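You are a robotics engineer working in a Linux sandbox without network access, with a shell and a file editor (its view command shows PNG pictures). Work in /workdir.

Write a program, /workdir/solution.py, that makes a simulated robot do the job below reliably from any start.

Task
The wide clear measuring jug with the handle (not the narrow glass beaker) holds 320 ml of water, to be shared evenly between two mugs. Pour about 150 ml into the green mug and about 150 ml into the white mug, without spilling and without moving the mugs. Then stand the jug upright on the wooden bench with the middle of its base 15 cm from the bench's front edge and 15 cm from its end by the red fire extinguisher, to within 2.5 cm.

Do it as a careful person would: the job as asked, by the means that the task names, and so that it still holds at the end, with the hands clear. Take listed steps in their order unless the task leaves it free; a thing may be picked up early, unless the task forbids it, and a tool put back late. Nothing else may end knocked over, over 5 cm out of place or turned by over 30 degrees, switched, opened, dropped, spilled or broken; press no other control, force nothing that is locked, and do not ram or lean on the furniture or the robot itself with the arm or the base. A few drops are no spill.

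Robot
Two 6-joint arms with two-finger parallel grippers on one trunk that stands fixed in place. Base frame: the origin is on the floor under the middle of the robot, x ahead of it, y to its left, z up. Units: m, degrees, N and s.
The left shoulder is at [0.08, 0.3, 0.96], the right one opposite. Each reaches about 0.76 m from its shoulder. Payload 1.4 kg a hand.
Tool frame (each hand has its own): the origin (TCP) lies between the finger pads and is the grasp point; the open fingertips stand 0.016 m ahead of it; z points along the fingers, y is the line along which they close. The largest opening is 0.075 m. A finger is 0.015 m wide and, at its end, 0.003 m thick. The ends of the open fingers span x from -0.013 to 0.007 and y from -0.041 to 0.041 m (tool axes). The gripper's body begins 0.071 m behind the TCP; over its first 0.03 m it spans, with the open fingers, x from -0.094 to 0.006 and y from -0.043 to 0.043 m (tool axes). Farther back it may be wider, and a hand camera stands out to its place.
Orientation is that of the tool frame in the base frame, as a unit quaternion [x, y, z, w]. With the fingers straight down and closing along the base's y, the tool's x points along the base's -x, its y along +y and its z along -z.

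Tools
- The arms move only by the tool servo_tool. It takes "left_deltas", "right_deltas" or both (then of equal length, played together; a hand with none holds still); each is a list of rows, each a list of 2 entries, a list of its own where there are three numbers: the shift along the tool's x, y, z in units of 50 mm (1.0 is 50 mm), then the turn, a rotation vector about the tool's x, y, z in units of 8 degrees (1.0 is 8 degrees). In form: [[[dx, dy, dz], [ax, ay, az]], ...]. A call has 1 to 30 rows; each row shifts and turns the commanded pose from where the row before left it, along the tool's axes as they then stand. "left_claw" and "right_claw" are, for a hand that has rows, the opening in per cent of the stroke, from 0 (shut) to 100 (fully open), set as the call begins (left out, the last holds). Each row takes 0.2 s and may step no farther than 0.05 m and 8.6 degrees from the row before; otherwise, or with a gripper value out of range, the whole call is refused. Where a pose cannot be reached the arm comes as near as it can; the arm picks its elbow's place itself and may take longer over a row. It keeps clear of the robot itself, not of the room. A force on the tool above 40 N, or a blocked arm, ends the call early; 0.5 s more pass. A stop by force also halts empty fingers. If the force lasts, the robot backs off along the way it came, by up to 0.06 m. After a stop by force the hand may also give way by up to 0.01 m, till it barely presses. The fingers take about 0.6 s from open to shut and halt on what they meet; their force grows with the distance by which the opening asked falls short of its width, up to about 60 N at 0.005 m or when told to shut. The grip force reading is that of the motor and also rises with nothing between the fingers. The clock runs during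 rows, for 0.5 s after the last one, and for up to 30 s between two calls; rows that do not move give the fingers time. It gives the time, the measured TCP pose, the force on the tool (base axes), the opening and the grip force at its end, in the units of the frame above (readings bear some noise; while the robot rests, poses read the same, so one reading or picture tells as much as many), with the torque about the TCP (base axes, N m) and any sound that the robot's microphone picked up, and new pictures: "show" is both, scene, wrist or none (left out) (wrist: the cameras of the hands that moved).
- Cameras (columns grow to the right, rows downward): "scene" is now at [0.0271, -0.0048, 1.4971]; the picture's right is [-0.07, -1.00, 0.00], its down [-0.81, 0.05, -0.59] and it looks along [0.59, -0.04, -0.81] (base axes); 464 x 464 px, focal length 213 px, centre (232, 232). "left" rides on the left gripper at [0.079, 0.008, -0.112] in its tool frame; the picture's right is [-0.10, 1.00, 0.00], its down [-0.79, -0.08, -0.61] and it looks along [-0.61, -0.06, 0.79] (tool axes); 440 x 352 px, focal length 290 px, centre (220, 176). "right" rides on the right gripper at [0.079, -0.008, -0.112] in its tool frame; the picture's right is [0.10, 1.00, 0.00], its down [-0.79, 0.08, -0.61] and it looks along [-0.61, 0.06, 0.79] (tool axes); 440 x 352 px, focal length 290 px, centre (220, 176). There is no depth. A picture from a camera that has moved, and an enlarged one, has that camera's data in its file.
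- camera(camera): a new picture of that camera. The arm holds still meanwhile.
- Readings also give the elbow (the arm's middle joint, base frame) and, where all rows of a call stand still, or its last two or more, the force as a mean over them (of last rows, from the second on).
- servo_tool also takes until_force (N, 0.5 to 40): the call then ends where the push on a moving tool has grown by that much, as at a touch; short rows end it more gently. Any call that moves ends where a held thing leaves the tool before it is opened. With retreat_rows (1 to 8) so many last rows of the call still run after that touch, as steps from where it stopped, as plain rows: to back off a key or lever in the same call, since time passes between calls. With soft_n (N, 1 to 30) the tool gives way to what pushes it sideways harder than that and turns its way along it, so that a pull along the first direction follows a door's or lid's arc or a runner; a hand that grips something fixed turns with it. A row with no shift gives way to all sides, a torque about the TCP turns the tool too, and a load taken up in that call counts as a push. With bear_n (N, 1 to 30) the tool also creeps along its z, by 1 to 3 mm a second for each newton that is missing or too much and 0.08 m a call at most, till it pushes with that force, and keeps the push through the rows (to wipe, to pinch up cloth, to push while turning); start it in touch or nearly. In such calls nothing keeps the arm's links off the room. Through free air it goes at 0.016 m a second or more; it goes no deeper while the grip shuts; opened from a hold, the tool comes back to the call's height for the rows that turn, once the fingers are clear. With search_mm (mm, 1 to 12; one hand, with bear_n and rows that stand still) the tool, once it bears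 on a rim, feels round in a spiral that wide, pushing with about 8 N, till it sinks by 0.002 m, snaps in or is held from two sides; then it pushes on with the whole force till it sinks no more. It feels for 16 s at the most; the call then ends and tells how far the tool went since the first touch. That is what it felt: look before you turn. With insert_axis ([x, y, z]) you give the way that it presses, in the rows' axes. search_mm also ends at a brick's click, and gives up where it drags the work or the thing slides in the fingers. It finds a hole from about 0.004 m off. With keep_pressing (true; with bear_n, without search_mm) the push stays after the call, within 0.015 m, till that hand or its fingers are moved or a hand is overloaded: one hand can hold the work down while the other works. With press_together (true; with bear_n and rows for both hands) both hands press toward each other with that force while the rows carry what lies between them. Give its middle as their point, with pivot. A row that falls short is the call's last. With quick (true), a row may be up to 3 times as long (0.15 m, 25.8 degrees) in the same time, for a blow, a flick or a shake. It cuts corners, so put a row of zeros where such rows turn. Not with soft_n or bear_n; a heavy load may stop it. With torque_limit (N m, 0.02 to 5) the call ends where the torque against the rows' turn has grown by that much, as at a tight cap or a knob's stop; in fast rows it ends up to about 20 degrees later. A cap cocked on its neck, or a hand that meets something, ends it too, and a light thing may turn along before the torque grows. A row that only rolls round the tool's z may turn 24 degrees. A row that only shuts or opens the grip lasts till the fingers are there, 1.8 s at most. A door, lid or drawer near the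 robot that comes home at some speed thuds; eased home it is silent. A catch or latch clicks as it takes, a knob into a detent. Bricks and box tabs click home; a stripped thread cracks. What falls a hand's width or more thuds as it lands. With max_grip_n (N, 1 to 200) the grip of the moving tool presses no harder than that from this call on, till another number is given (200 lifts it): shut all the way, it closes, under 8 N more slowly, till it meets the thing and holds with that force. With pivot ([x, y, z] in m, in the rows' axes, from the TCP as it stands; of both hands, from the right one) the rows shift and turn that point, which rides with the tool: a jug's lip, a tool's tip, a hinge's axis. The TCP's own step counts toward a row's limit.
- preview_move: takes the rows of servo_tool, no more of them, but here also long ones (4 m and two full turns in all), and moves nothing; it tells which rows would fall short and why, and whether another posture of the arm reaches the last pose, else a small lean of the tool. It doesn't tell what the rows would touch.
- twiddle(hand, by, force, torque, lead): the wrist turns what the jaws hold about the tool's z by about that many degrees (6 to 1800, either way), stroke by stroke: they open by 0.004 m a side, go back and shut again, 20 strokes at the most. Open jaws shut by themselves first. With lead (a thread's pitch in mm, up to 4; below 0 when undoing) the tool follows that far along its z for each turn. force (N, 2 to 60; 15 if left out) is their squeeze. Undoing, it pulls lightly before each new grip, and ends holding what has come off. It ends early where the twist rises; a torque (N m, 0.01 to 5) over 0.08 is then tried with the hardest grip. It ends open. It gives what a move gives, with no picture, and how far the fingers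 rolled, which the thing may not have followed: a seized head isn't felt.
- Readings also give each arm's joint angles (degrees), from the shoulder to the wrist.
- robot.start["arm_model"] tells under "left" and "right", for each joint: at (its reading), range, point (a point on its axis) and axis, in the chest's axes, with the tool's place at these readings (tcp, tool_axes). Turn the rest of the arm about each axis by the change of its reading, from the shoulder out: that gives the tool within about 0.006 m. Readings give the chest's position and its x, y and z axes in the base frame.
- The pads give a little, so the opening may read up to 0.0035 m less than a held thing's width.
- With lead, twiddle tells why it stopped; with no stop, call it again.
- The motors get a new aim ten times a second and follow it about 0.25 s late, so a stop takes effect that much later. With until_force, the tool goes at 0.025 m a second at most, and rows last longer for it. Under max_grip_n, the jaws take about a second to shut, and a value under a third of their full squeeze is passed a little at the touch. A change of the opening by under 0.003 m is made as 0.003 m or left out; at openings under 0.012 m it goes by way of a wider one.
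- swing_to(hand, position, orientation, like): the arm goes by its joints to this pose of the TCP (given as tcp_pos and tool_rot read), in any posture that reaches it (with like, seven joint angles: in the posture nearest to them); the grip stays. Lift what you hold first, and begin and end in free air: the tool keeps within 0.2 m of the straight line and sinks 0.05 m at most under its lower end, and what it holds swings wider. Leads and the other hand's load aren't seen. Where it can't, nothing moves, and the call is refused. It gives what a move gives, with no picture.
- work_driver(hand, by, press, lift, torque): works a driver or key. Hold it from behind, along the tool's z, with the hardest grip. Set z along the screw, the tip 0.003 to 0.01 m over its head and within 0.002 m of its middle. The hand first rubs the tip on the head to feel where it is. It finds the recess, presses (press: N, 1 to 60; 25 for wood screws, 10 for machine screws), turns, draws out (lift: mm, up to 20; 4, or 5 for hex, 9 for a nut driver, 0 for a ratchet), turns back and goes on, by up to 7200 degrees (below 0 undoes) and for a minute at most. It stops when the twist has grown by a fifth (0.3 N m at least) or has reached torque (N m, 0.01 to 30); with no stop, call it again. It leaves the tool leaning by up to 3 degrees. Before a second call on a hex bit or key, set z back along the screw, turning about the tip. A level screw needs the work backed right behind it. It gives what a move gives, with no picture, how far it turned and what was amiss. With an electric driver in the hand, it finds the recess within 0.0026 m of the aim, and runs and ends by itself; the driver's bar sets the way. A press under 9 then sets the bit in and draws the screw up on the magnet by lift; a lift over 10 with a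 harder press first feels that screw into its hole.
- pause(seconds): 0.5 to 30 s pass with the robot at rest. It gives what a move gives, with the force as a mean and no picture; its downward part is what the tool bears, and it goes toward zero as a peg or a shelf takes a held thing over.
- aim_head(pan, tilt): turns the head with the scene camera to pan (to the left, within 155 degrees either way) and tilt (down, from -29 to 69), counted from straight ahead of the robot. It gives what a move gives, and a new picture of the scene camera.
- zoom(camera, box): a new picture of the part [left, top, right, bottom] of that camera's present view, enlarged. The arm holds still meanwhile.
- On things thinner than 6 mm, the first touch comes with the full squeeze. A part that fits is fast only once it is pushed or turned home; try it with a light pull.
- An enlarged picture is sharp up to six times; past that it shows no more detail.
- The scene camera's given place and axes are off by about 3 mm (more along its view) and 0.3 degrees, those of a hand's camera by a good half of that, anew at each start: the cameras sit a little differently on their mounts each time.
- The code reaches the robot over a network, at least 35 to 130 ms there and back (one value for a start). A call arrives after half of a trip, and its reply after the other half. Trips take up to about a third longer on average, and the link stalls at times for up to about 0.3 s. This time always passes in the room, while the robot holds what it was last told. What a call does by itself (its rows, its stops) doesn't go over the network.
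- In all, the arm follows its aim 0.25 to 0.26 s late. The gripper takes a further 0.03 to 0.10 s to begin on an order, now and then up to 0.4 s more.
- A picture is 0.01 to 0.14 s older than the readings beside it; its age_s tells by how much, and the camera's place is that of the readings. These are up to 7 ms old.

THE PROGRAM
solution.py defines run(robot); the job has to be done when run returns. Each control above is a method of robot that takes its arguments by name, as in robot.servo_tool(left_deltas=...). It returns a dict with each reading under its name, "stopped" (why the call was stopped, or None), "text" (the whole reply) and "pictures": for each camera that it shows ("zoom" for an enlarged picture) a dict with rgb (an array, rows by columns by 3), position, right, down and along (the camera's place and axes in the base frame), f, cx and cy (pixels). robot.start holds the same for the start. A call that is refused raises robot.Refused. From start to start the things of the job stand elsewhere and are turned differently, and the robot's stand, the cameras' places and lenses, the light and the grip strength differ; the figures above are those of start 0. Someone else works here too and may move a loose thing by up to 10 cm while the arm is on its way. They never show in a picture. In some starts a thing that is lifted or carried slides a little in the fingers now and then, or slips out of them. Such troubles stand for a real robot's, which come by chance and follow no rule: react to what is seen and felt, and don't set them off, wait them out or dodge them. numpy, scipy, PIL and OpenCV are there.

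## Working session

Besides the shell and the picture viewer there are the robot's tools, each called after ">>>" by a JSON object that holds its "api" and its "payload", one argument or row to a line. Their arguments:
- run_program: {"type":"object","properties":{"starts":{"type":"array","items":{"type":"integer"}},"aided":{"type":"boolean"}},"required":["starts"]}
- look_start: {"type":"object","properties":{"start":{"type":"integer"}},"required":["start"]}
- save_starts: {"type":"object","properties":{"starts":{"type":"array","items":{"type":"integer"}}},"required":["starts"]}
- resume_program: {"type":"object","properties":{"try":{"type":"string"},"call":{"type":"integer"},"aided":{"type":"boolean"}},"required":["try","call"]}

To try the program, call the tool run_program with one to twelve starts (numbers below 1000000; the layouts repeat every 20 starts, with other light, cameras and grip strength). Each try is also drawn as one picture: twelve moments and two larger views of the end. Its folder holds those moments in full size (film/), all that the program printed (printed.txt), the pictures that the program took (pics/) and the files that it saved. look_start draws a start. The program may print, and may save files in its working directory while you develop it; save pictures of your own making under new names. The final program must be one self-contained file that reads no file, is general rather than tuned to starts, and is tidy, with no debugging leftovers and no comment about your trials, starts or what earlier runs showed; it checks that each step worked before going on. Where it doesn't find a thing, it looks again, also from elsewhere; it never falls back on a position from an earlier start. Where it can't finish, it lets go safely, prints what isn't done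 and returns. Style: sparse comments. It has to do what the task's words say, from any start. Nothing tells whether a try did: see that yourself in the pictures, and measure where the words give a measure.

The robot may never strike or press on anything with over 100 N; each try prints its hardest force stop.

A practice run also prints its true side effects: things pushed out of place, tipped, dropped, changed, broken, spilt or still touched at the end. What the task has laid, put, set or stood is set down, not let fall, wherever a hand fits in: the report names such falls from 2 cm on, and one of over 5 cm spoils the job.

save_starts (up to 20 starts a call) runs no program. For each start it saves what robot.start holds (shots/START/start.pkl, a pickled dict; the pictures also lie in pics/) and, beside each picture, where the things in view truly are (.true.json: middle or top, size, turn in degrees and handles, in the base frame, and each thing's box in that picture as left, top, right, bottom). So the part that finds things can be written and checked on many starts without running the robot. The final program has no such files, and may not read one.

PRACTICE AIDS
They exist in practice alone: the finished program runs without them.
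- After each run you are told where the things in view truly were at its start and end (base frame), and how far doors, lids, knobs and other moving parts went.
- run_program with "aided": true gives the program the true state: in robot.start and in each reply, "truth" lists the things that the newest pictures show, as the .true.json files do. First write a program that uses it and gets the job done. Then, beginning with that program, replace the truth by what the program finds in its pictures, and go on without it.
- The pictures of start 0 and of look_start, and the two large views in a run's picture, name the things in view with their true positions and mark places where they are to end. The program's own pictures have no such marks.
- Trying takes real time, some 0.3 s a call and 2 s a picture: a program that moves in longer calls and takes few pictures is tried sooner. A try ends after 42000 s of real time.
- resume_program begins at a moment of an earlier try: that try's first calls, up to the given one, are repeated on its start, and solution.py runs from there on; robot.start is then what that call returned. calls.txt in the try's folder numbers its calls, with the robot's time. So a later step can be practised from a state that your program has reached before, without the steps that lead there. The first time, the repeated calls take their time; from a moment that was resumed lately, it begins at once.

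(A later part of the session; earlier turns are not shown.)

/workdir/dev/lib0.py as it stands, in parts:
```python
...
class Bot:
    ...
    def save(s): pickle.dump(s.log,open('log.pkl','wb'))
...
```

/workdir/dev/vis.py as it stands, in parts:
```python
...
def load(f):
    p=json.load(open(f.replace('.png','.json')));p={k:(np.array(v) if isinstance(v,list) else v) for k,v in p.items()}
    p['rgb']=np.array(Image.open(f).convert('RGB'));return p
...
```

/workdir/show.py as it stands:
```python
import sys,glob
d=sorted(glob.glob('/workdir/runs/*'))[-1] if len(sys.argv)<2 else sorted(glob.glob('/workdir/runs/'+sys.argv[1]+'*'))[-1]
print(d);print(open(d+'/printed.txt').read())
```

>>> {"api": "run_program", "payload": {
  "starts": [1,2,10,14],
  "aided": true
}}

```text
start 1: the program ran to its end; ended at 128 s after 98 calls; force stops 0; side effects: none; picture: runs/010_start1/film.png
truly, at the start (base frame, m): measuring jug middle [0.586, 0.199, 0.932], turned 90.0 degrees; mug middle [0.6, 0.016, 0.907], turned 164.0 degrees; mug middle [0.548, -0.116, 0.907], turned 162.0 degrees; wash bench top [0.79, 0.11, 0.86], turned -90.0 degrees; lab beaker middle [0.58, 0.35, 0.907], turned 90.0 degrees; spray nozzle middle [0.56, 0.48, 0.875], turned 90.0 degrees; teaspoon middle [0.66, 0.45, 0.867], turned -180.0 degrees; nozzle rig hood middle [0.789, 0.271, 1.051], turned to -0.0 degrees (shut 0.0, open 100.0)
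truly, at the end (base frame, m): measuring jug middle [0.646, -0.292, 0.932], turned 30.0 degrees; mug middle [0.599, 0.015, 0.907], turned 164.0 degrees; mug middle [0.548, -0.116, 0.907], turned 162.0 degrees; wash bench top [0.79, 0.11, 0.86], turned -90.0 degrees; lab beaker middle [0.58, 0.35, 0.907], turned 90.0 degrees; spray nozzle middle [0.56, 0.48, 0.875], turned 90.0 degrees; teaspoon middle [0.66, 0.45, 0.867], turned -180.0 degrees; ultrasonic bath start button middle [0.75, 0.485, 0.905], slid to -0.0 (shut 0.0, open 0.004); nozzle rig hood middle [0.789, 0.271, 1.051], turned to -0.0 degrees (shut 0.0, open 100.0)
truly, parts that move: nozzle rig hood turns from 0 (shut) to 100 (open) degrees: -0 at the start, -0 to -0 on the way, -0 at the end; ultrasonic bath start button slides from 0 (shut) to 4 (open) mm: -0 at the start, -0 to -0 on the way, -0 at the end; nozzle rig pump button slides from 0 (shut) to 4 (open) mm: -0 at the start, -0 to -0 on the way, -0 at the end; kettle lid turns from 0 (shut) to 82 (open) degrees: -0 at the start, -0 to -0 on the way, -0 at the end; kettle switch turns from 0 (shut) to 14 (open) degrees: 0 at the start, 0 to 0 on the way, 0 at the end; main breaker switch turns from 0 (shut) to 50 (open) degrees: 50 at the start, 50 to 50 on the way, 50 at the end
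lip [13. -0. 34.]
left t 69.5 err mm [ -0.2  -4.5 -18.9] deg [ 1.2  0.7 -0. ] F [-1.2, -1.3, -5.7] w 0.0095
  SIGHT after1 [-2. -5. -1.] [-0.4  0.6 -0.1] tilt 63 62.2 grip [-12. 109. 100.]
left t 73.3 err mm [-0.7  1.9 -1.5] deg [-0.   0.1  0. ] F [-1.7, 1.6, -7.0] w 0.0095
left t 78.1 err mm [1.4 0.7 1. ] deg [-0.1 -0.   0.3] F [3.7, -1.8, -0.7] w 0.0095
left t 82.0 err mm [-0.3 -0.7 -1.1] deg [-0.  -0.4 -0.1] F [3.1, -0.8, -2.7] w 0.0095
left t 82.0 err mm [-0.3 -0.7 -1.1] deg [-0.  -0.4 -0.1] F [3.1, -0.8, -2.7] w 0.0095
  SIGHT hand [14. 18. -8.] [ 0.3 -0.6  4. ] tilt 2 1.1 grip [ -8.  89. 108.]
right t 85.2 err mm [ 1.  -0.7 -1.5] deg [ 0.1 -0.   0. ] F [-1.9, -2.6, -3.8] w 0.045
right t 89.4 err mm [-0.1 -0.1 -0.7] deg [-0.1  0.5 -0.2] F [-2.7, -1.7, -3.6] w 0.045
right t 89.4 err mm [-0.1 -0.1 -0.7] deg [-0.1  0.5 -0.2] F [-2.7, -1.7, -3.6] w 0.045
right t 93.6 err mm [ 0.6  2.1 -3.3] deg [-0.  -0.1  0.4] F [-2.2, -2.2, -1.1] w 0.045
right t 93.6 err mm [ 0.6  2.1 -3.3] deg [-0.  -0.1  0.4] F [-2.2, -2.2, -1.1] w 0.045
grip right 0.0069 36.0 None
grip left 0.0295 0.1 None
left t 101.7 err mm [ 2.9 -3.4 20.2] deg [-2.6 -3.5 -0.8] F [1.4, 0.0, 1.2] w 0.0295
left t 104.1 err mm [-3.8 -0.2 -5.4] deg [-0.1  0.4  0.6] F [-0.2, -1.9, -1.8] w 0.0295
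  SIGHT taken [-1. -3. -5.] [-0.6  0.4 -1. ] tilt 1 0.7 grip [ 55. -24. 122.]
right t 108.8 err mm [  0.1   5.2 -13.7] deg [0.6 1.9 0.7] F [-2.5, 3.4, -6.1] w 0.0066
right t 112.1 err mm [ 0.4 -1.3 26.6] deg [-0.8 -2.6  0.3] F [-1.9, 0.2, 0.3] w 0.0066
right t 115.2 err mm [-2.1  0.1 -4.4] deg [ 0.3  1.  -0.3] F [10.7, -1.7, 2.0] w 0.0066
right t 115.2 err mm [-2.1  0.1 -4.4] deg [ 0.3  1.  -0.3] F [10.7, -1.7, 2.0] w 0.0066
  SIGHT hover [-1. -6. -1.] [ 0.3 -0.6  0.5] tilt 1 0.7 grip [ 50. -19. 122.]
right t 116.7 err mm [-0.  -0.2  6.6] deg [ 0.2 -0.8  0.5] F [3.6, -1.1, -0.8] w 0.0066
right t 118.2 err mm [ 0.8 -0.4  9.3] deg [-0.4 -0.8 -0.2] F [0.8, -0.4, 0.5] w 0.0066
right t 119.8 err mm [0.7 1.  2.2] deg [-0.1 -0.4 -0.3] F [4.7, -0.9, 2.0] w 0.0066
  SIGHT down [ 1. -2.  0.] [ 0.2 -0.3  0. ] tilt 1 0.7 grip [ 48. -18. 122.]
grip right 0.0335 0.0 None
right t 124.4 err mm [ 3.4  0.6 -5.2] deg [ 0.1 -0.4 -0.1] F [-0.7, 0.7, -2.7] w 0.0335
right t 128.0 err mm [ 1.6 -2.4  2.3] deg [ 0.3 -1.1  0.2] F [2.2, -2.9, 3.2] w 0.0335
   JUG [{'centre': [0.646, -0.292, 0.932], 'yaw': 30.0, 'tilt': 0, 'handles': [[0.716, -0.252, 0.94]], 'foot_top_z': [0.86, 1.005]}]
  GOAL [ 0.63 -0.3   0.86] [ 0.0016 -0.0002 -0.0005]

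start 2: the program ran to its end; ended at 126 s after 98 calls; force stops 0; side effects: none; picture: runs/010_start2/film.png
truly, at the start (base frame, m): measuring jug middle [0.615, 0.284, 0.932], turned 90.0 degrees; mug middle [0.59, 0.118, 0.907], turned 90.0 degrees; mug middle [0.592, -0.026, 0.907], turned -31.0 degrees; wash bench top [0.79, 0.21, 0.86], turned -90.0 degrees; lab beaker middle [0.58, 0.45, 0.907], turned 90.0 degrees; nozzle rig hood middle [0.789, 0.371, 1.051], turned to -0.0 degrees (shut 0.0, open 100.0); kettle switch middle [0.803, -0.127, 0.898], turned to 0.0 degrees (shut 0.0, open 14.0)
truly, at the end (base frame, m): measuring jug middle [0.642, -0.191, 0.932], turned 32.0 degrees; mug middle [0.59, 0.118, 0.907], turned 90.0 degrees; mug middle [0.592, -0.026, 0.907], turned -31.0 degrees; wash bench top [0.79, 0.21, 0.86], turned -90.0 degrees; lab beaker middle [0.58, 0.45, 0.907], turned 90.0 degrees; teaspoon middle [0.66, 0.55, 0.867], turned -180.0 degrees; nozzle rig hood middle [0.789, 0.371, 1.051], turned to -0.0 degrees (shut 0.0, open 100.0); spray nozzle middle [0.56, 0.7, 0.875], turned 90.0 degrees
truly, parts that move: nozzle rig hood turns from 0 (shut) to 100 (open) degrees: -0 at the start, -0 to -0 on the way, -0 at the end; kettle switch turns from 0 (shut) to 14 (open) degrees: 0 at the start, 0 to 0 on the way, 0 at the end; nozzle rig pump button slides from 0 (shut) to 4 (open) mm: -0 at the start, -0 to -0 on the way, -0 at the end; ultrasonic bath start button slides from 0 (shut) to 4 (open) mm: -0 at the start, -0 to -0 on the way, -0 at the end; kettle lid turns from 0 (shut) to 82 (open) degrees: -0 at the start, -0 to -0 on the way, -0 at the end
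82.8 lip [ 9.  5. 34.]
left t 68.3 err mm [  0.4  -2.8 -15. ] deg [ 0.7  0.8 -0. ] F [-5.2, 1.6, -6.4] w 0.0097
  SIGHT after1 [-1. -4. -0.] [ 0.6  0.2 -0.2] tilt 64 64.0 grip [-11. 113.  94.]
left t 72.1 err mm [-1.6 -0.9  0.5] deg [-0.2 -0.1 -0. ] F [3.4, -1.7, -3.0] w 0.0097
left t 77.1 err mm [2.9 1.8 4.5] deg [ 0.7 -0.4 -0.2] F [4.3, -2.5, 0.6] w 0.0097
left t 81.0 err mm [-0.7  0.5 -0.9] deg [ 0.2 -0.5 -0. ] F [1.0, -0.3, -3.3] w 0.0097
left t 81.0 err mm [-0.7  0.5 -0.9] deg [ 0.2 -0.5 -0. ] F [1.0, -0.3, -3.3] w 0.0097
  SIGHT hand [ 14.  18. -12.] [-0.5 -0.2  4. ] tilt 1 0.7 grip [ -6.  91. 107.]
right t 84.3 err mm [-0.7  0.6 -1.4] deg [-0.7 -0.7 -0.4] F [-2.0, -2.0, -6.5] w 0.0449
right t 88.6 err mm [0.3 1.2 4.5] deg [ 0.3 -0.3  0.1] F [0.1, -0.7, 0.9] w 0.0449
right t 88.6 err mm [0.3 1.2 4.5] deg [ 0.3 -0.3  0.1] F [0.1, -0.7, 0.9] w 0.0449
right t 92.8 err mm [ 0.2  0.6 -3.8] deg [-0.1  0.2  0.1] F [-0.2, 1.3, 0.0] w 0.0449
right t 92.8 err mm [ 0.2  0.6 -3.8] deg [-0.1  0.2  0.1] F [-0.2, 1.3, 0.0] w 0.0449
grip right 0.0077 39.4 None
grip left 0.0295 0.1 None
left t 100.8 err mm [ 4.5 -0.2 19.3] deg [-2.1 -3.2  0.3] F [4.0, -0.4, 1.7] w 0.0295
left t 103.2 err mm [-2.7  0.3 -5.9] deg [-0.1  0.6  0.1] F [-0.8, -3.5, -2.5] w 0.0295
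  SIGHT taken [ -3. -12.  -2.] [-0.8 -0.1  4.5] tilt 1 1.3 grip [ 47. -17. 119.]
right t 106.8 err mm [ 0.2  0.4 -9.8] deg [-0.5  1.5  0.2] F [4.8, 0.6, 1.4] w 0.0076
right t 110.2 err mm [-3.7  0.6  5.3] deg [ 0.3  0.3 -0.4] F [-11.5, -0.5, -8.0] w 0.0076
right t 113.2 err mm [ 2.   0.4 -1.6] deg [-0.1  0.3 -0.2] F [2.6, 0.9, -3.8] w 0.0076
right t 113.2 err mm [ 2.   0.4 -1.6] deg [-0.1  0.3 -0.2] F [2.6, 0.9, -3.8] w 0.0076
  SIGHT hover [ 4.  3. -2.] [ 0.1 -0.3  0.3] tilt 2 0.0 grip [ 47. -21. 121.]
right t 114.6 err mm [-1.1 -0.4  0.7] deg [0.1 0.3 0. ] F [6.7, 0.6, 0.1] w 0.0076
right t 116.0 err mm [-0.7 -0.5  0.4] deg [ 0.2 -0.5  0. ] F [11.9, 0.8, 0.1] w 0.0076
right t 117.2 err mm [-1.7 -0.9  3.8] deg [ 0.  -0.1  0.1] F [-7.6, -0.3, -4.4] w 0.0076
  SIGHT down [-1. -1.  2.] [-0.   0.1 -0.4] tilt 2 0.0 grip [ 47. -20. 119.]
grip right 0.0336 0.1 None
right t 121.8 err mm [ 4.6 -0.9  6.8] deg [ 0.3 -2.1  0.1] F [-2.9, 0.0, -3.7] w 0.0336
right t 125.7 err mm [-2.3  2.   2.2] deg [ 0.8 -0.   0. ] F [-0.8, 1.4, -1.5] w 0.0336
   JUG [{'centre': [0.642, -0.191, 0.932], 'yaw': 32.0, 'tilt': 0, 'handles': [[0.71, -0.148, 0.94]], 'foot_top_z': [0.86, 1.005]}]
  GOAL [ 0.63 -0.2   0.86] [-0.0018 -0.0001 -0.0005]

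start 10: the program ran to its end; ended at 125 s after 98 calls; force stops 0; side effects: none; picture: runs/010_start10/film.png
truly, at the start (base frame, m): measuring jug middle [0.652, 0.246, 0.932], turned 90.0 degrees; mug middle [0.623, 0.078, 0.907], turned -5.0 degrees; mug middle [0.651, -0.072, 0.907], turned -100.0 degrees; wash bench top [0.84, 0.16, 0.86], turned -90.0 degrees; teaspoon middle [0.71, 0.5, 0.867], turned -180.0 degrees
truly, at the end (base frame, m): measuring jug middle [0.696, -0.254, 0.932], turned 22.0 degrees; mug middle [0.623, 0.078, 0.907], turned -5.0 degrees; mug middle [0.651, -0.072, 0.907], turned -100.0 degrees; wash bench top [0.84, 0.16, 0.86], turned -90.0 degrees; lab beaker middle [0.63, 0.4, 0.907], turned 90.0 degrees; spray nozzle middle [0.61, 0.53, 0.875], turned 90.0 degrees; spray nozzle middle [0.61, 0.59, 0.875], turned 90.0 degrees; teaspoon middle [0.71, 0.5, 0.867], turned -180.0 degrees; spray nozzle middle [0.61, 0.65, 0.875], turned 90.0 degrees
truly, parts that move: nozzle rig hood turns from 0 (shut) to 100 (open) degrees: -0 at the start, -0 to -0 on the way, -0 at the end; nozzle rig pump button slides from 0 (shut) to 4 (open) mm: -0 at the start, -0 to -0 on the way, -0 at the end; ultrasonic bath start button slides from 0 (shut) to 4 (open) mm: -0 at the start, -0 to -0 on the way, -0 at the end; kettle lid turns from 0 (shut) to 82 (open) degrees: -0 at the start, -0 to -0 on the way, -0 at the end; kettle switch turns from 0 (shut) to 14 (open) degrees: 0 at the start, 0 to 0 on the way, 0 at the end
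9 true 79.8 lip [ 9. 18. 35.]
left t 69.3 err mm [  0.5  -6.  -13.1] deg [1.1 0.1 0. ] F [2.3, -2.8, -3.4] w 0.0089
  SIGHT after1 [-1. -1.  1.] [ 0.7  0.1 -0.2] tilt 62 61.6 grip [ -9.  89. 103.]
left t 73.0 err mm [-2.6  2.1  5.1] deg [-0.4 -0.8  0.1] F [-4.0, 1.4, -5.2] w 0.0089
left t 77.8 err mm [ 0.8  2.1 -3.6] deg [ 0.7 -0.2 -0.2] F [1.9, -1.2, -2.5] w 0.0089
left t 81.8 err mm [-0.3 -0.2 -0.9] deg [-0.  -0.2  0.3] F [5.9, -2.9, 0.5] w 0.0089
left t 81.8 err mm [-0.3 -0.2 -0.9] deg [-0.  -0.2  0.3] F [5.9, -2.9, 0.5] w 0.0089
  SIGHT hand [ -9. -11.   0.] [ 0.7 -0.1 -2.6] tilt 2 0.7 grip [-12. 104. 102.]
right t 85.0 err mm [ 0.4 -0.1 -0.9] deg [-0.5 -0.8  0.2] F [-2.3, -3.0, -3.9] w 0.0451
right t 88.7 err mm [1.8 1.5 2.8] deg [ 0.4 -0.5 -0.1] F [1.5, 1.2, 4.7] w 0.0451
right t 88.7 err mm [1.8 1.5 2.8] deg [ 0.4 -0.5 -0.1] F [1.5, 1.2, 4.7] w 0.0451
right t 93.0 err mm [ 0.5 -0.   1.2] deg [ 0.3 -0.1  0.2] F [-0.6, 0.6, 2.0] w 0.0451
right t 93.0 err mm [ 0.5 -0.   1.2] deg [ 0.3 -0.1  0.2] F [-0.6, 0.6, 2.0] w 0.0451
grip right 0.0065 51.2 None
grip left 0.03 0.0 None
left t 101.3 err mm [ 3.2 -2.5 20.6] deg [-2.9 -3.6 -0.2] F [2.9, -0.3, 1.0] w 0.03
left t 103.9 err mm [-4.9 -0.2 -8.2] deg [-0.6  0.7  0.4] F [-0.2, -1.7, -2.6] w 0.03
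  SIGHT taken [-6. -1. -4.] [-0.6  0.3  0.6] tilt 1 0.0 grip [ 57. -24. 123.]
right t 107.8 err mm [ -1.8   1.4 -16.8] deg [ 0.1  2.2 -0.2] F [0.1, 1.3, -5.5] w 0.0065
right t 111.0 err mm [-52.5  -1.9  22.4] deg [ 0.1 -1.4  0.3] F [-1.4, -0.4, -1.1] w 0.0065
right t 114.1 err mm [ 2.8  0.1 -7.9] deg [-0.2  0.4 -0.1] F [4.9, -0.6, 0.3] w 0.0065
right t 114.1 err mm [ 2.8  0.1 -7.9] deg [-0.2  0.4 -0.1] F [4.9, -0.6, 0.3] w 0.0065
  SIGHT hover [ -2. -10.  -1.] [ 0.2 -0.4 -0.1] tilt 0 0.1 grip [ 50. -16. 125.]
right t 115.5 err mm [-0.2 -0.5 -0.9] deg [0.1 0.2 0.3] F [12.1, -2.1, 1.1] w 0.0065
right t 116.7 err mm [ 0.9  0.6 -5.6] deg [0.4 0.5 0.1] F [6.5, -0.7, 0.2] w 0.0065
right t 117.7 err mm [1.  0.3 1.3] deg [ 0.2 -0.2 -0.1] F [7.9, -0.4, -1.0] w 0.0065
  SIGHT down [ 1. -1.  1.] [-0.2  0.2  0.8] tilt 0 0.0 grip [ 48. -18. 123.]
grip right 0.0335 0.2 None
right t 120.9 err mm [ 13.4   1.6 -29.6] deg [-0.1 -0.8  0.1] F [1.4, -0.4, 0.3] w 0.0335
right t 125.1 err mm [ 0.6  2.3 -4.6] deg [ 0.5  1.  -0.3] F [1.0, 0.7, -3.1] w 0.0335
   JUG [{'centre': [0.696, -0.254, 0.932], 'yaw': 22.0, 'tilt': 0, 'handles': [[0.77, -0.223, 0.94]], 'foot_top_z': [0.86, 1.005]}]
  GOAL [ 0.68 -0.25  0.86] [ 0.0004 -0.0096 -0.0005]

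start 14: the program ran to its end; ended at 157 s after 114 calls; force stops 0; side effects: none; picture: runs/010_start14/film.png
truly, at the start (base frame, m): measuring jug middle [0.603, 0.257, 0.932], turned 90.0 degrees; mug middle [0.574, 0.085, 0.907], turned -113.0 degrees; mug middle [0.584, -0.078, 0.907], turned -122.0 degrees; wash bench top [0.79, 0.16, 0.86], turned -90.0 degrees; teaspoon middle [0.66, 0.5, 0.867], turned -180.0 degrees; kettle switch middle [0.803, -0.177, 0.898], turned to 0.0 degrees (shut 0.0, open 14.0); nozzle rig hood middle [0.789, 0.321, 1.051], turned to -0.0 degrees (shut 0.0, open 100.0)
truly, at the end (base frame, m): measuring jug middle [0.612, 0.257, 0.932], turned 76.0 degrees; mug middle [0.574, 0.085, 0.907], turned -113.0 degrees; mug middle [0.584, -0.078, 0.907], turned -122.0 degrees; wash bench top [0.79, 0.16, 0.86], turned -90.0 degrees; lab beaker middle [0.58, 0.4, 0.907], turned 90.0 degrees; spray nozzle middle [0.56, 0.53, 0.875], turned 90.0 degrees; teaspoon middle [0.66, 0.5, 0.867], turned -180.0 degrees; spray nozzle middle [0.56, 0.65, 0.875], turned 90.0 degrees; nozzle rig hood middle [0.789, 0.321, 1.051], turned to -0.0 degrees (shut 0.0, open 100.0)
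truly, parts that move: kettle switch turns from 0 (shut) to 14 (open) degrees: 0 at the start, 0 to 0 on the way, 0 at the end; nozzle rig hood turns from 0 (shut) to 100 (open) degrees: -0 at the start, -0 to -0 on the way, -0 at the end; ultrasonic bath start button slides from 0 (shut) to 4 (open) mm: -0 at the start, -0 to -0 on the way, -0 at the end; ultrasonic bath timer dial turns from 0 (shut) to 90 (open) degrees: 0 at the start, 0 to 0 on the way, 0 at the end; nozzle rig pump button slides from 0 (shut) to 4 (open) mm: -0 at the start, -0 to -0 on the way, -0 at the end; kettle lid turns from 0 (shut) to 82 (open) degrees: -0 at the start, -0 to -0 on the way, -0 at the end
.]
left t 75.0 err mm [ 11.3  72.8 263.2] deg [-50.3  25.3   6.1] F [-2.2, 5.1, 1.0] w 0.0
  SIGHT after1 [-41.  22.   4.] [-7.8  1.2  6.7] tilt 0 5.6 grip [ -55. -429.  184.]
left t 78.7 err mm [  2.7  -3.2 -12.7] deg [ 0.6  0.1 -0.8] F [3.3, -5.9, -3.0] w 0.0
left t 80.5 err mm [192.6 155.9 -91.9] deg [ 3.1  6.  14. ] F [0.1, 1.3, -1.6] w 0.0
left t 84.2 err mm [263.3 146.7 -42.4] deg [ 2.5  6.8 10.1] F [0.5, -1.3, -2.5] w 0.0
left t 84.2 err mm [263.3 146.7 -42.4] deg [ 2.5  6.8 10.1] F [0.5, -1.3, -2.5] w 0.0
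  SIGHT hand [ 45.  49. -47.] [ 0.4 -0.8  6.8] tilt 0 6.6 grip [-141. -478.  227.]
right t 87.4 err mm [-1.   1.3 -1. ] deg [-0.1 -0.6  0. ] F [-0.6, 0.6, 0.1] w 0.0449
right t 93.3 err mm [-119.8 -166.9   39.6] deg [ -2.5  -3.3 -14.3] F [-5.6, -3.5, -3.6] w 0.0449
right t 93.3 err mm [-119.8 -166.9   39.6] deg [ -2.5  -3.3 -14.3] F [-5.6, -3.5, -3.6] w 0.0449
right t 98.1 err mm [-133.  -185.4  104.3] deg [ -2.5  -3.3 -14.3] F [-5.6, -3.2, -3.4] w 0.0449
right t 98.1 err mm [-133.  -185.4  104.3] deg [ -2.5  -3.3 -14.3] F [-5.6, -3.2, -3.4] w 0.0449
grip right 0.0 40.6 None
grip left 0.03 0.0 None
left t 105.1 err mm [ 41.7 -13.8  16. ] deg [ 0.   0.6 -0.2] F [3.5, -4.9, -2.2] w 0.03
left t 111.4 err mm [-3.7 -0.2 -4. ] deg [-0.9 -0.4 -0.2] F [-1.0, -2.2, -2.0] w 0.03
  SIGHT taken [0. 0. 0.] [-0.  0.  0.] tilt 0 6.6 grip [ -47. -232.  216.]
right t 118.9 err mm [ 0.7 -0.1 -0. ] deg [-0.1  0.8  0. ] F [0.6, 0.3, -6.0] w 0.0
right t 122.3 err mm [-2.6  0.   1.9] deg [ 0.1  0.2 -0.1] F [-1.4, 0.5, -3.4] w 0.0
right t 125.0 err mm [2.9 0.5 1.3] deg [ 0.1 -0.4 -0.1] F [2.8, -0.1, 0.5] w 0.0
right t 125.0 err mm [2.9 0.5 1.3] deg [ 0.1 -0.4 -0.1] F [2.8, -0.1, 0.5] w 0.0
  SIGHT hover [-20. 489. -33.] [-3.4 -3.9 45.8] tilt 0 5.1 grip [ -39. -597.  252.]
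right t 147.1 err mm [-3.2  0.6 -1.1] deg [-0.   0.1  0. ] F [1.9, 1.0, -2.3] w 0.0
right t 148.2 err mm [1.2 1.  2.3] deg [-0.1 -0.2  0. ] F [-1.7, 0.2, 4.1] w 0.0
right t 149.6 err mm [-1.9 -0.1  0. ] deg [ 0.2 -0.  -0.4] F [1.8, -2.2, 4.4] w 0.0
  SIGHT down [-16. 493.   1.] [-3.2 -4.  46.2] tilt 0 4.8 grip [-300. -860.  276.]
grip right 0.034 0.1 None
right t 154.2 err mm [-0.7 -1.9 -3. ] deg [-0.1  0.1  0. ] F [2.2, 0.2, -2.6] w 0.034
right t 156.5 err mm [1.6 2.6 5. ] deg [-0.4 -0.1  0.1] F [-1.3, 0.2, 1.0] w 0.034
   JUG [{'centre': [0.612, 0.257, 0.932], 'yaw': 76.0, 'tilt': 0, 'handles': [[0.631, 0.335, 0.94]], 'foot_top_z': [0.86, 1.005]}]
  GOAL [ 0.63 -0.25  0.86] [-0.0161  0.4895 -0.0002]
```

```bash
cd /workdir; python3 show.py 010_start14 | uniq | cut -c1-170 | sed -n 6,16p; for s in 1 2 10; do grep -E "POUR|SIGHT (lifted|up|mid|ready)|JUG" runs/010_start$s/printed.txt | cut -c1-140; done; cat > dev/sh.py <<'E'
import pickle,sys,numpy as np
from PIL import Image
def shots(d): return pickle.load(open(f'/workdir/runs/{d}/shots.pkl','rb'))
def sheet(ims,cols=4,scale=1,out='/workdir/m.png'):
    ims=[Image.fromarray(i) for i in ims];ims=[i.resize((int(i.width*scale),int(i.height*scale)),Image.LANCZOS) for i in ims]
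    w=max(i.width for i in ims);h=max(i.height for i in ims);cols=min(cols,len(ims))
    W=Image.new('RGB',(w*cols,h*((len(ims)+cols-1)//cols)))
    for k,i in enumerate(ims): W.paste(i,((k%cols)*w,(k//cols)*h))
    W.save(out)
if __name__=='__main__':
    tags=sys.argv[4].split(',')
    sheet([s['pic']['rgb'] for d in sys.argv[3].split(',') for s in shots(d) if s['tag'] in tags],int(sys.argv[1]),float(sys.argv[2]))
E
python3 dev/sh.py 4 1 010_start14,010_start1 pre11,pre5,shut,lift
```

```text
left t 16.8 err mm [ 0.8  0.3 -0.6] deg [-0.   0.1 -0.2] F [-2.8, 0.9, -0.3] w 0.0307
left t 20.2 err mm [ 0.3  0.2 -2.6] deg [0.  0.9 0.2] F [-4.4, 0.6, -1.6] w 0.0307
grip left 0.0 40.7 None
   JUG [{'centre': [0.612, 0.257, 0.932], 'yaw': 76.0, 'tilt': 0, 'handles': [[0.631, 0.335, 0.94]], 'foot_top_z': [0.86, 1.005]}]
left t 24.8 err mm [ 2.5  0.  -5.2] deg [-0.3 -0.4 -0.2] F [-0.8, 0.0, -2.7] w 0.0
   JUG [{'centre': [0.612, 0.257, 0.932], 'yaw': 76.0, 'tilt': 0, 'handles': [[0.631, 0.335, 0.94]], 'foot_top_z': [0.86, 1.005]}]
  SIGHT lifted [2. 1. 0.] [  0.    1.4 -13.3] tilt 0 2.4 grip [-28.  93. 150.]
left t 28.4 err mm [-0.2  0.9  1.6] deg [-0.1 -0.2 -0.5] F [-1.7, 0.7, -3.3] w 0.0
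  SIGHT up [  28.    0. -127.] [ 0.2  0.8 -8.1] tilt 0 0.6 grip [-72.  81. 277.]
left t 33.3 err mm [-3.5  0.1  5.4] deg [-0.2 -0.1  0.3] F [-2.1, 1.7, -2.8] w 0.0
  SIGHT mid0 [   5.   -6. -132.] [-29.    7.5  -4.6] tilt 0 1.7 grip [-85. -69. 410.]
   JUG [{'centre': [0.591, 0.193, 0.938], 'yaw': 85.0, 'tilt': 5, 'handles': [[0.598, 0.272, 0.952]], 'foot_top_z': [0.857, 1.019]}]
   JUG [{'centre': [0.582, 0.2, 0.942], 'yaw': 85.0, 'tilt': 11, 'handles': [[0.59, 0.278, 0.96]], 'foot_top_z': [0.851, 1.034]}]
  SIGHT lifted [-12.  11.   9.] [ 7.   0.3 -4.6] tilt 11 9.1 grip [ -7.  98. 107.]
  SIGHT up [ 0.  1. -2.] [ 0.3 -0.1  0.4] tilt 9 6.3 grip [ -6.  97. 108.]
  SIGHT mid0 [-3. -4. -3.] [ 0.1  1.4 -1.9] tilt 30 29.7 grip [ -9. 102. 109.]
  SIGHT ready0 [-4. -6.  2.] [-0.4  0.9 -0.6] tilt 47 46.0 grip [ -9. 104. 103.]
  POUR 0 h 0.052 0.018 tilt aim 69.0 pred 69.2 true 69.8 lip [-3.  7. 15.]
  SIGHT mid1 [ 3.  3. -0.] [ 0.  -0.2  0.1] tilt 55 55.0 grip [-11. 107. 105.]
  SIGHT ready1 [-1. -0.  0.] [ 0.1  0.4 -0.2] tilt 59 58.5 grip [-11. 107. 104.]
  POUR 1 h 0.084 0.018 tilt aim 82 pred 81.1 true 81.5 lip [13. -0. 34.]
   JUG [{'centre': [0.646, -0.292, 0.932], 'yaw': 30.0, 'tilt': 0, 'handles': [[0.716, -0.252, 0.94]], 'foot_top_z': [0.86, 1.005]}]
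   JUG [{'centre': [0.618, 0.283, 0.933], 'yaw': 87.0, 'tilt': 1, 'handles': [[0.623, 0.363, 0.941]], 'foot_top_z': [0.86, 1.007]}]
   JUG [{'centre': [0.607, 0.283, 0.939], 'yaw': 86.0, 'tilt': 7, 'handles': [[0.613, 0.363, 0.948]], 'foot_top_z': [0.856, 1.021]}]
  SIGHT lifted [-18.   1.   7.] [ 0.8  0.4 -4. ] tilt 7 7.4 grip [ -8.  99. 106.]
  SIGHT up [ 1. -0. -2.] [ 0.6 -0.1  0. ] tilt 3 2.9 grip [ -9. 100. 107.]
  SIGHT mid0 [-5. -4. -1.] [ 0.6  1.  -1.5] tilt 32 31.0 grip [ -8. 105. 105.]
  SIGHT ready0 [-2. -4. -1.] [ 0.6  0.9 -0.8] tilt 47 46.9 grip [-10. 109. 101.]
  POUR 0 h 0.052 0.018 tilt aim 68.5 pred 68.6 true 68.4 lip [ 3.  8. 33.]
  SIGHT mid1 [0. 1. 1.] [-0.3  0.   0. ] tilt 55 54.1 grip [ -9. 110. 100.]
  SIGHT ready1 [-0. -0.  1.] [ 0.2  0.2 -0.1] tilt 59 58.3 grip [-10. 110.  99.]
  POUR 1 h 0.084 0.018 tilt aim 83 pred 82.9 true 82.8 lip [ 9.  5. 34.]
   JUG [{'centre': [0.642, -0.191, 0.932], 'yaw': 32.0, 'tilt': 0, 'handles': [[0.71, -0.148, 0.94]], 'foot_top_z': [0.86, 1.005]}]
   JUG [{'centre': [0.655, 0.247, 0.933], 'yaw': 86.0, 'tilt': 1, 'handles': [[0.661, 0.327, 0.939]], 'foot_top_z': [0.859, 1.007]}]
   JUG [{'centre': [0.647, 0.247, 0.937], 'yaw': 87.0, 'tilt': 6, 'handles': [[0.651, 0.328, 0.942]], 'foot_top_z': [0.857, 1.017]}]
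  SIGHT lifted [-17.  -1.   6.] [-3.1  0.4 -2.6] tilt 6 8.0 grip [-10.  95. 105.]
  SIGHT up [0. 0. 1.] [ 1.1 -0.1  0.2] tilt 1 2.3 grip [-10.  97. 103.]
  SIGHT mid0 [3. 5. 3.] [-0.4 -0.8  1.1] tilt 30 29.8 grip [-10.  90. 104.]
  SIGHT ready0 [0. 1. 0.] [-1.2 -0.3  0.4] tilt 46 45.0 grip [ -9.  88. 106.]
  POUR 0 h 0.052 0.018 tilt aim 70.0 pred 70.0 true 69.6 lip [ 6. 17. 40.]
  SIGHT mid1 [ 1.  0. -0.] [-0.4 -0.7  0.4] tilt 55 54.1 grip [ -9.  88. 104.]
  SIGHT ready1 [ 0.  0. -1.] [-0.3  0.   0. ] tilt 59 57.7 grip [ -9.  88. 106.]
  POUR 1 h 0.058 0.018 tilt aim 80 pred 79.9 true 79.8 lip [ 9. 18. 35.]
   JUG [{'centre': [0.696, -0.254, 0.932], 'yaw': 22.0, 'tilt': 0, 'handles': [[0.77, -0.223, 0.94]], 'foot_top_z': [0.86, 1.005]}]
```

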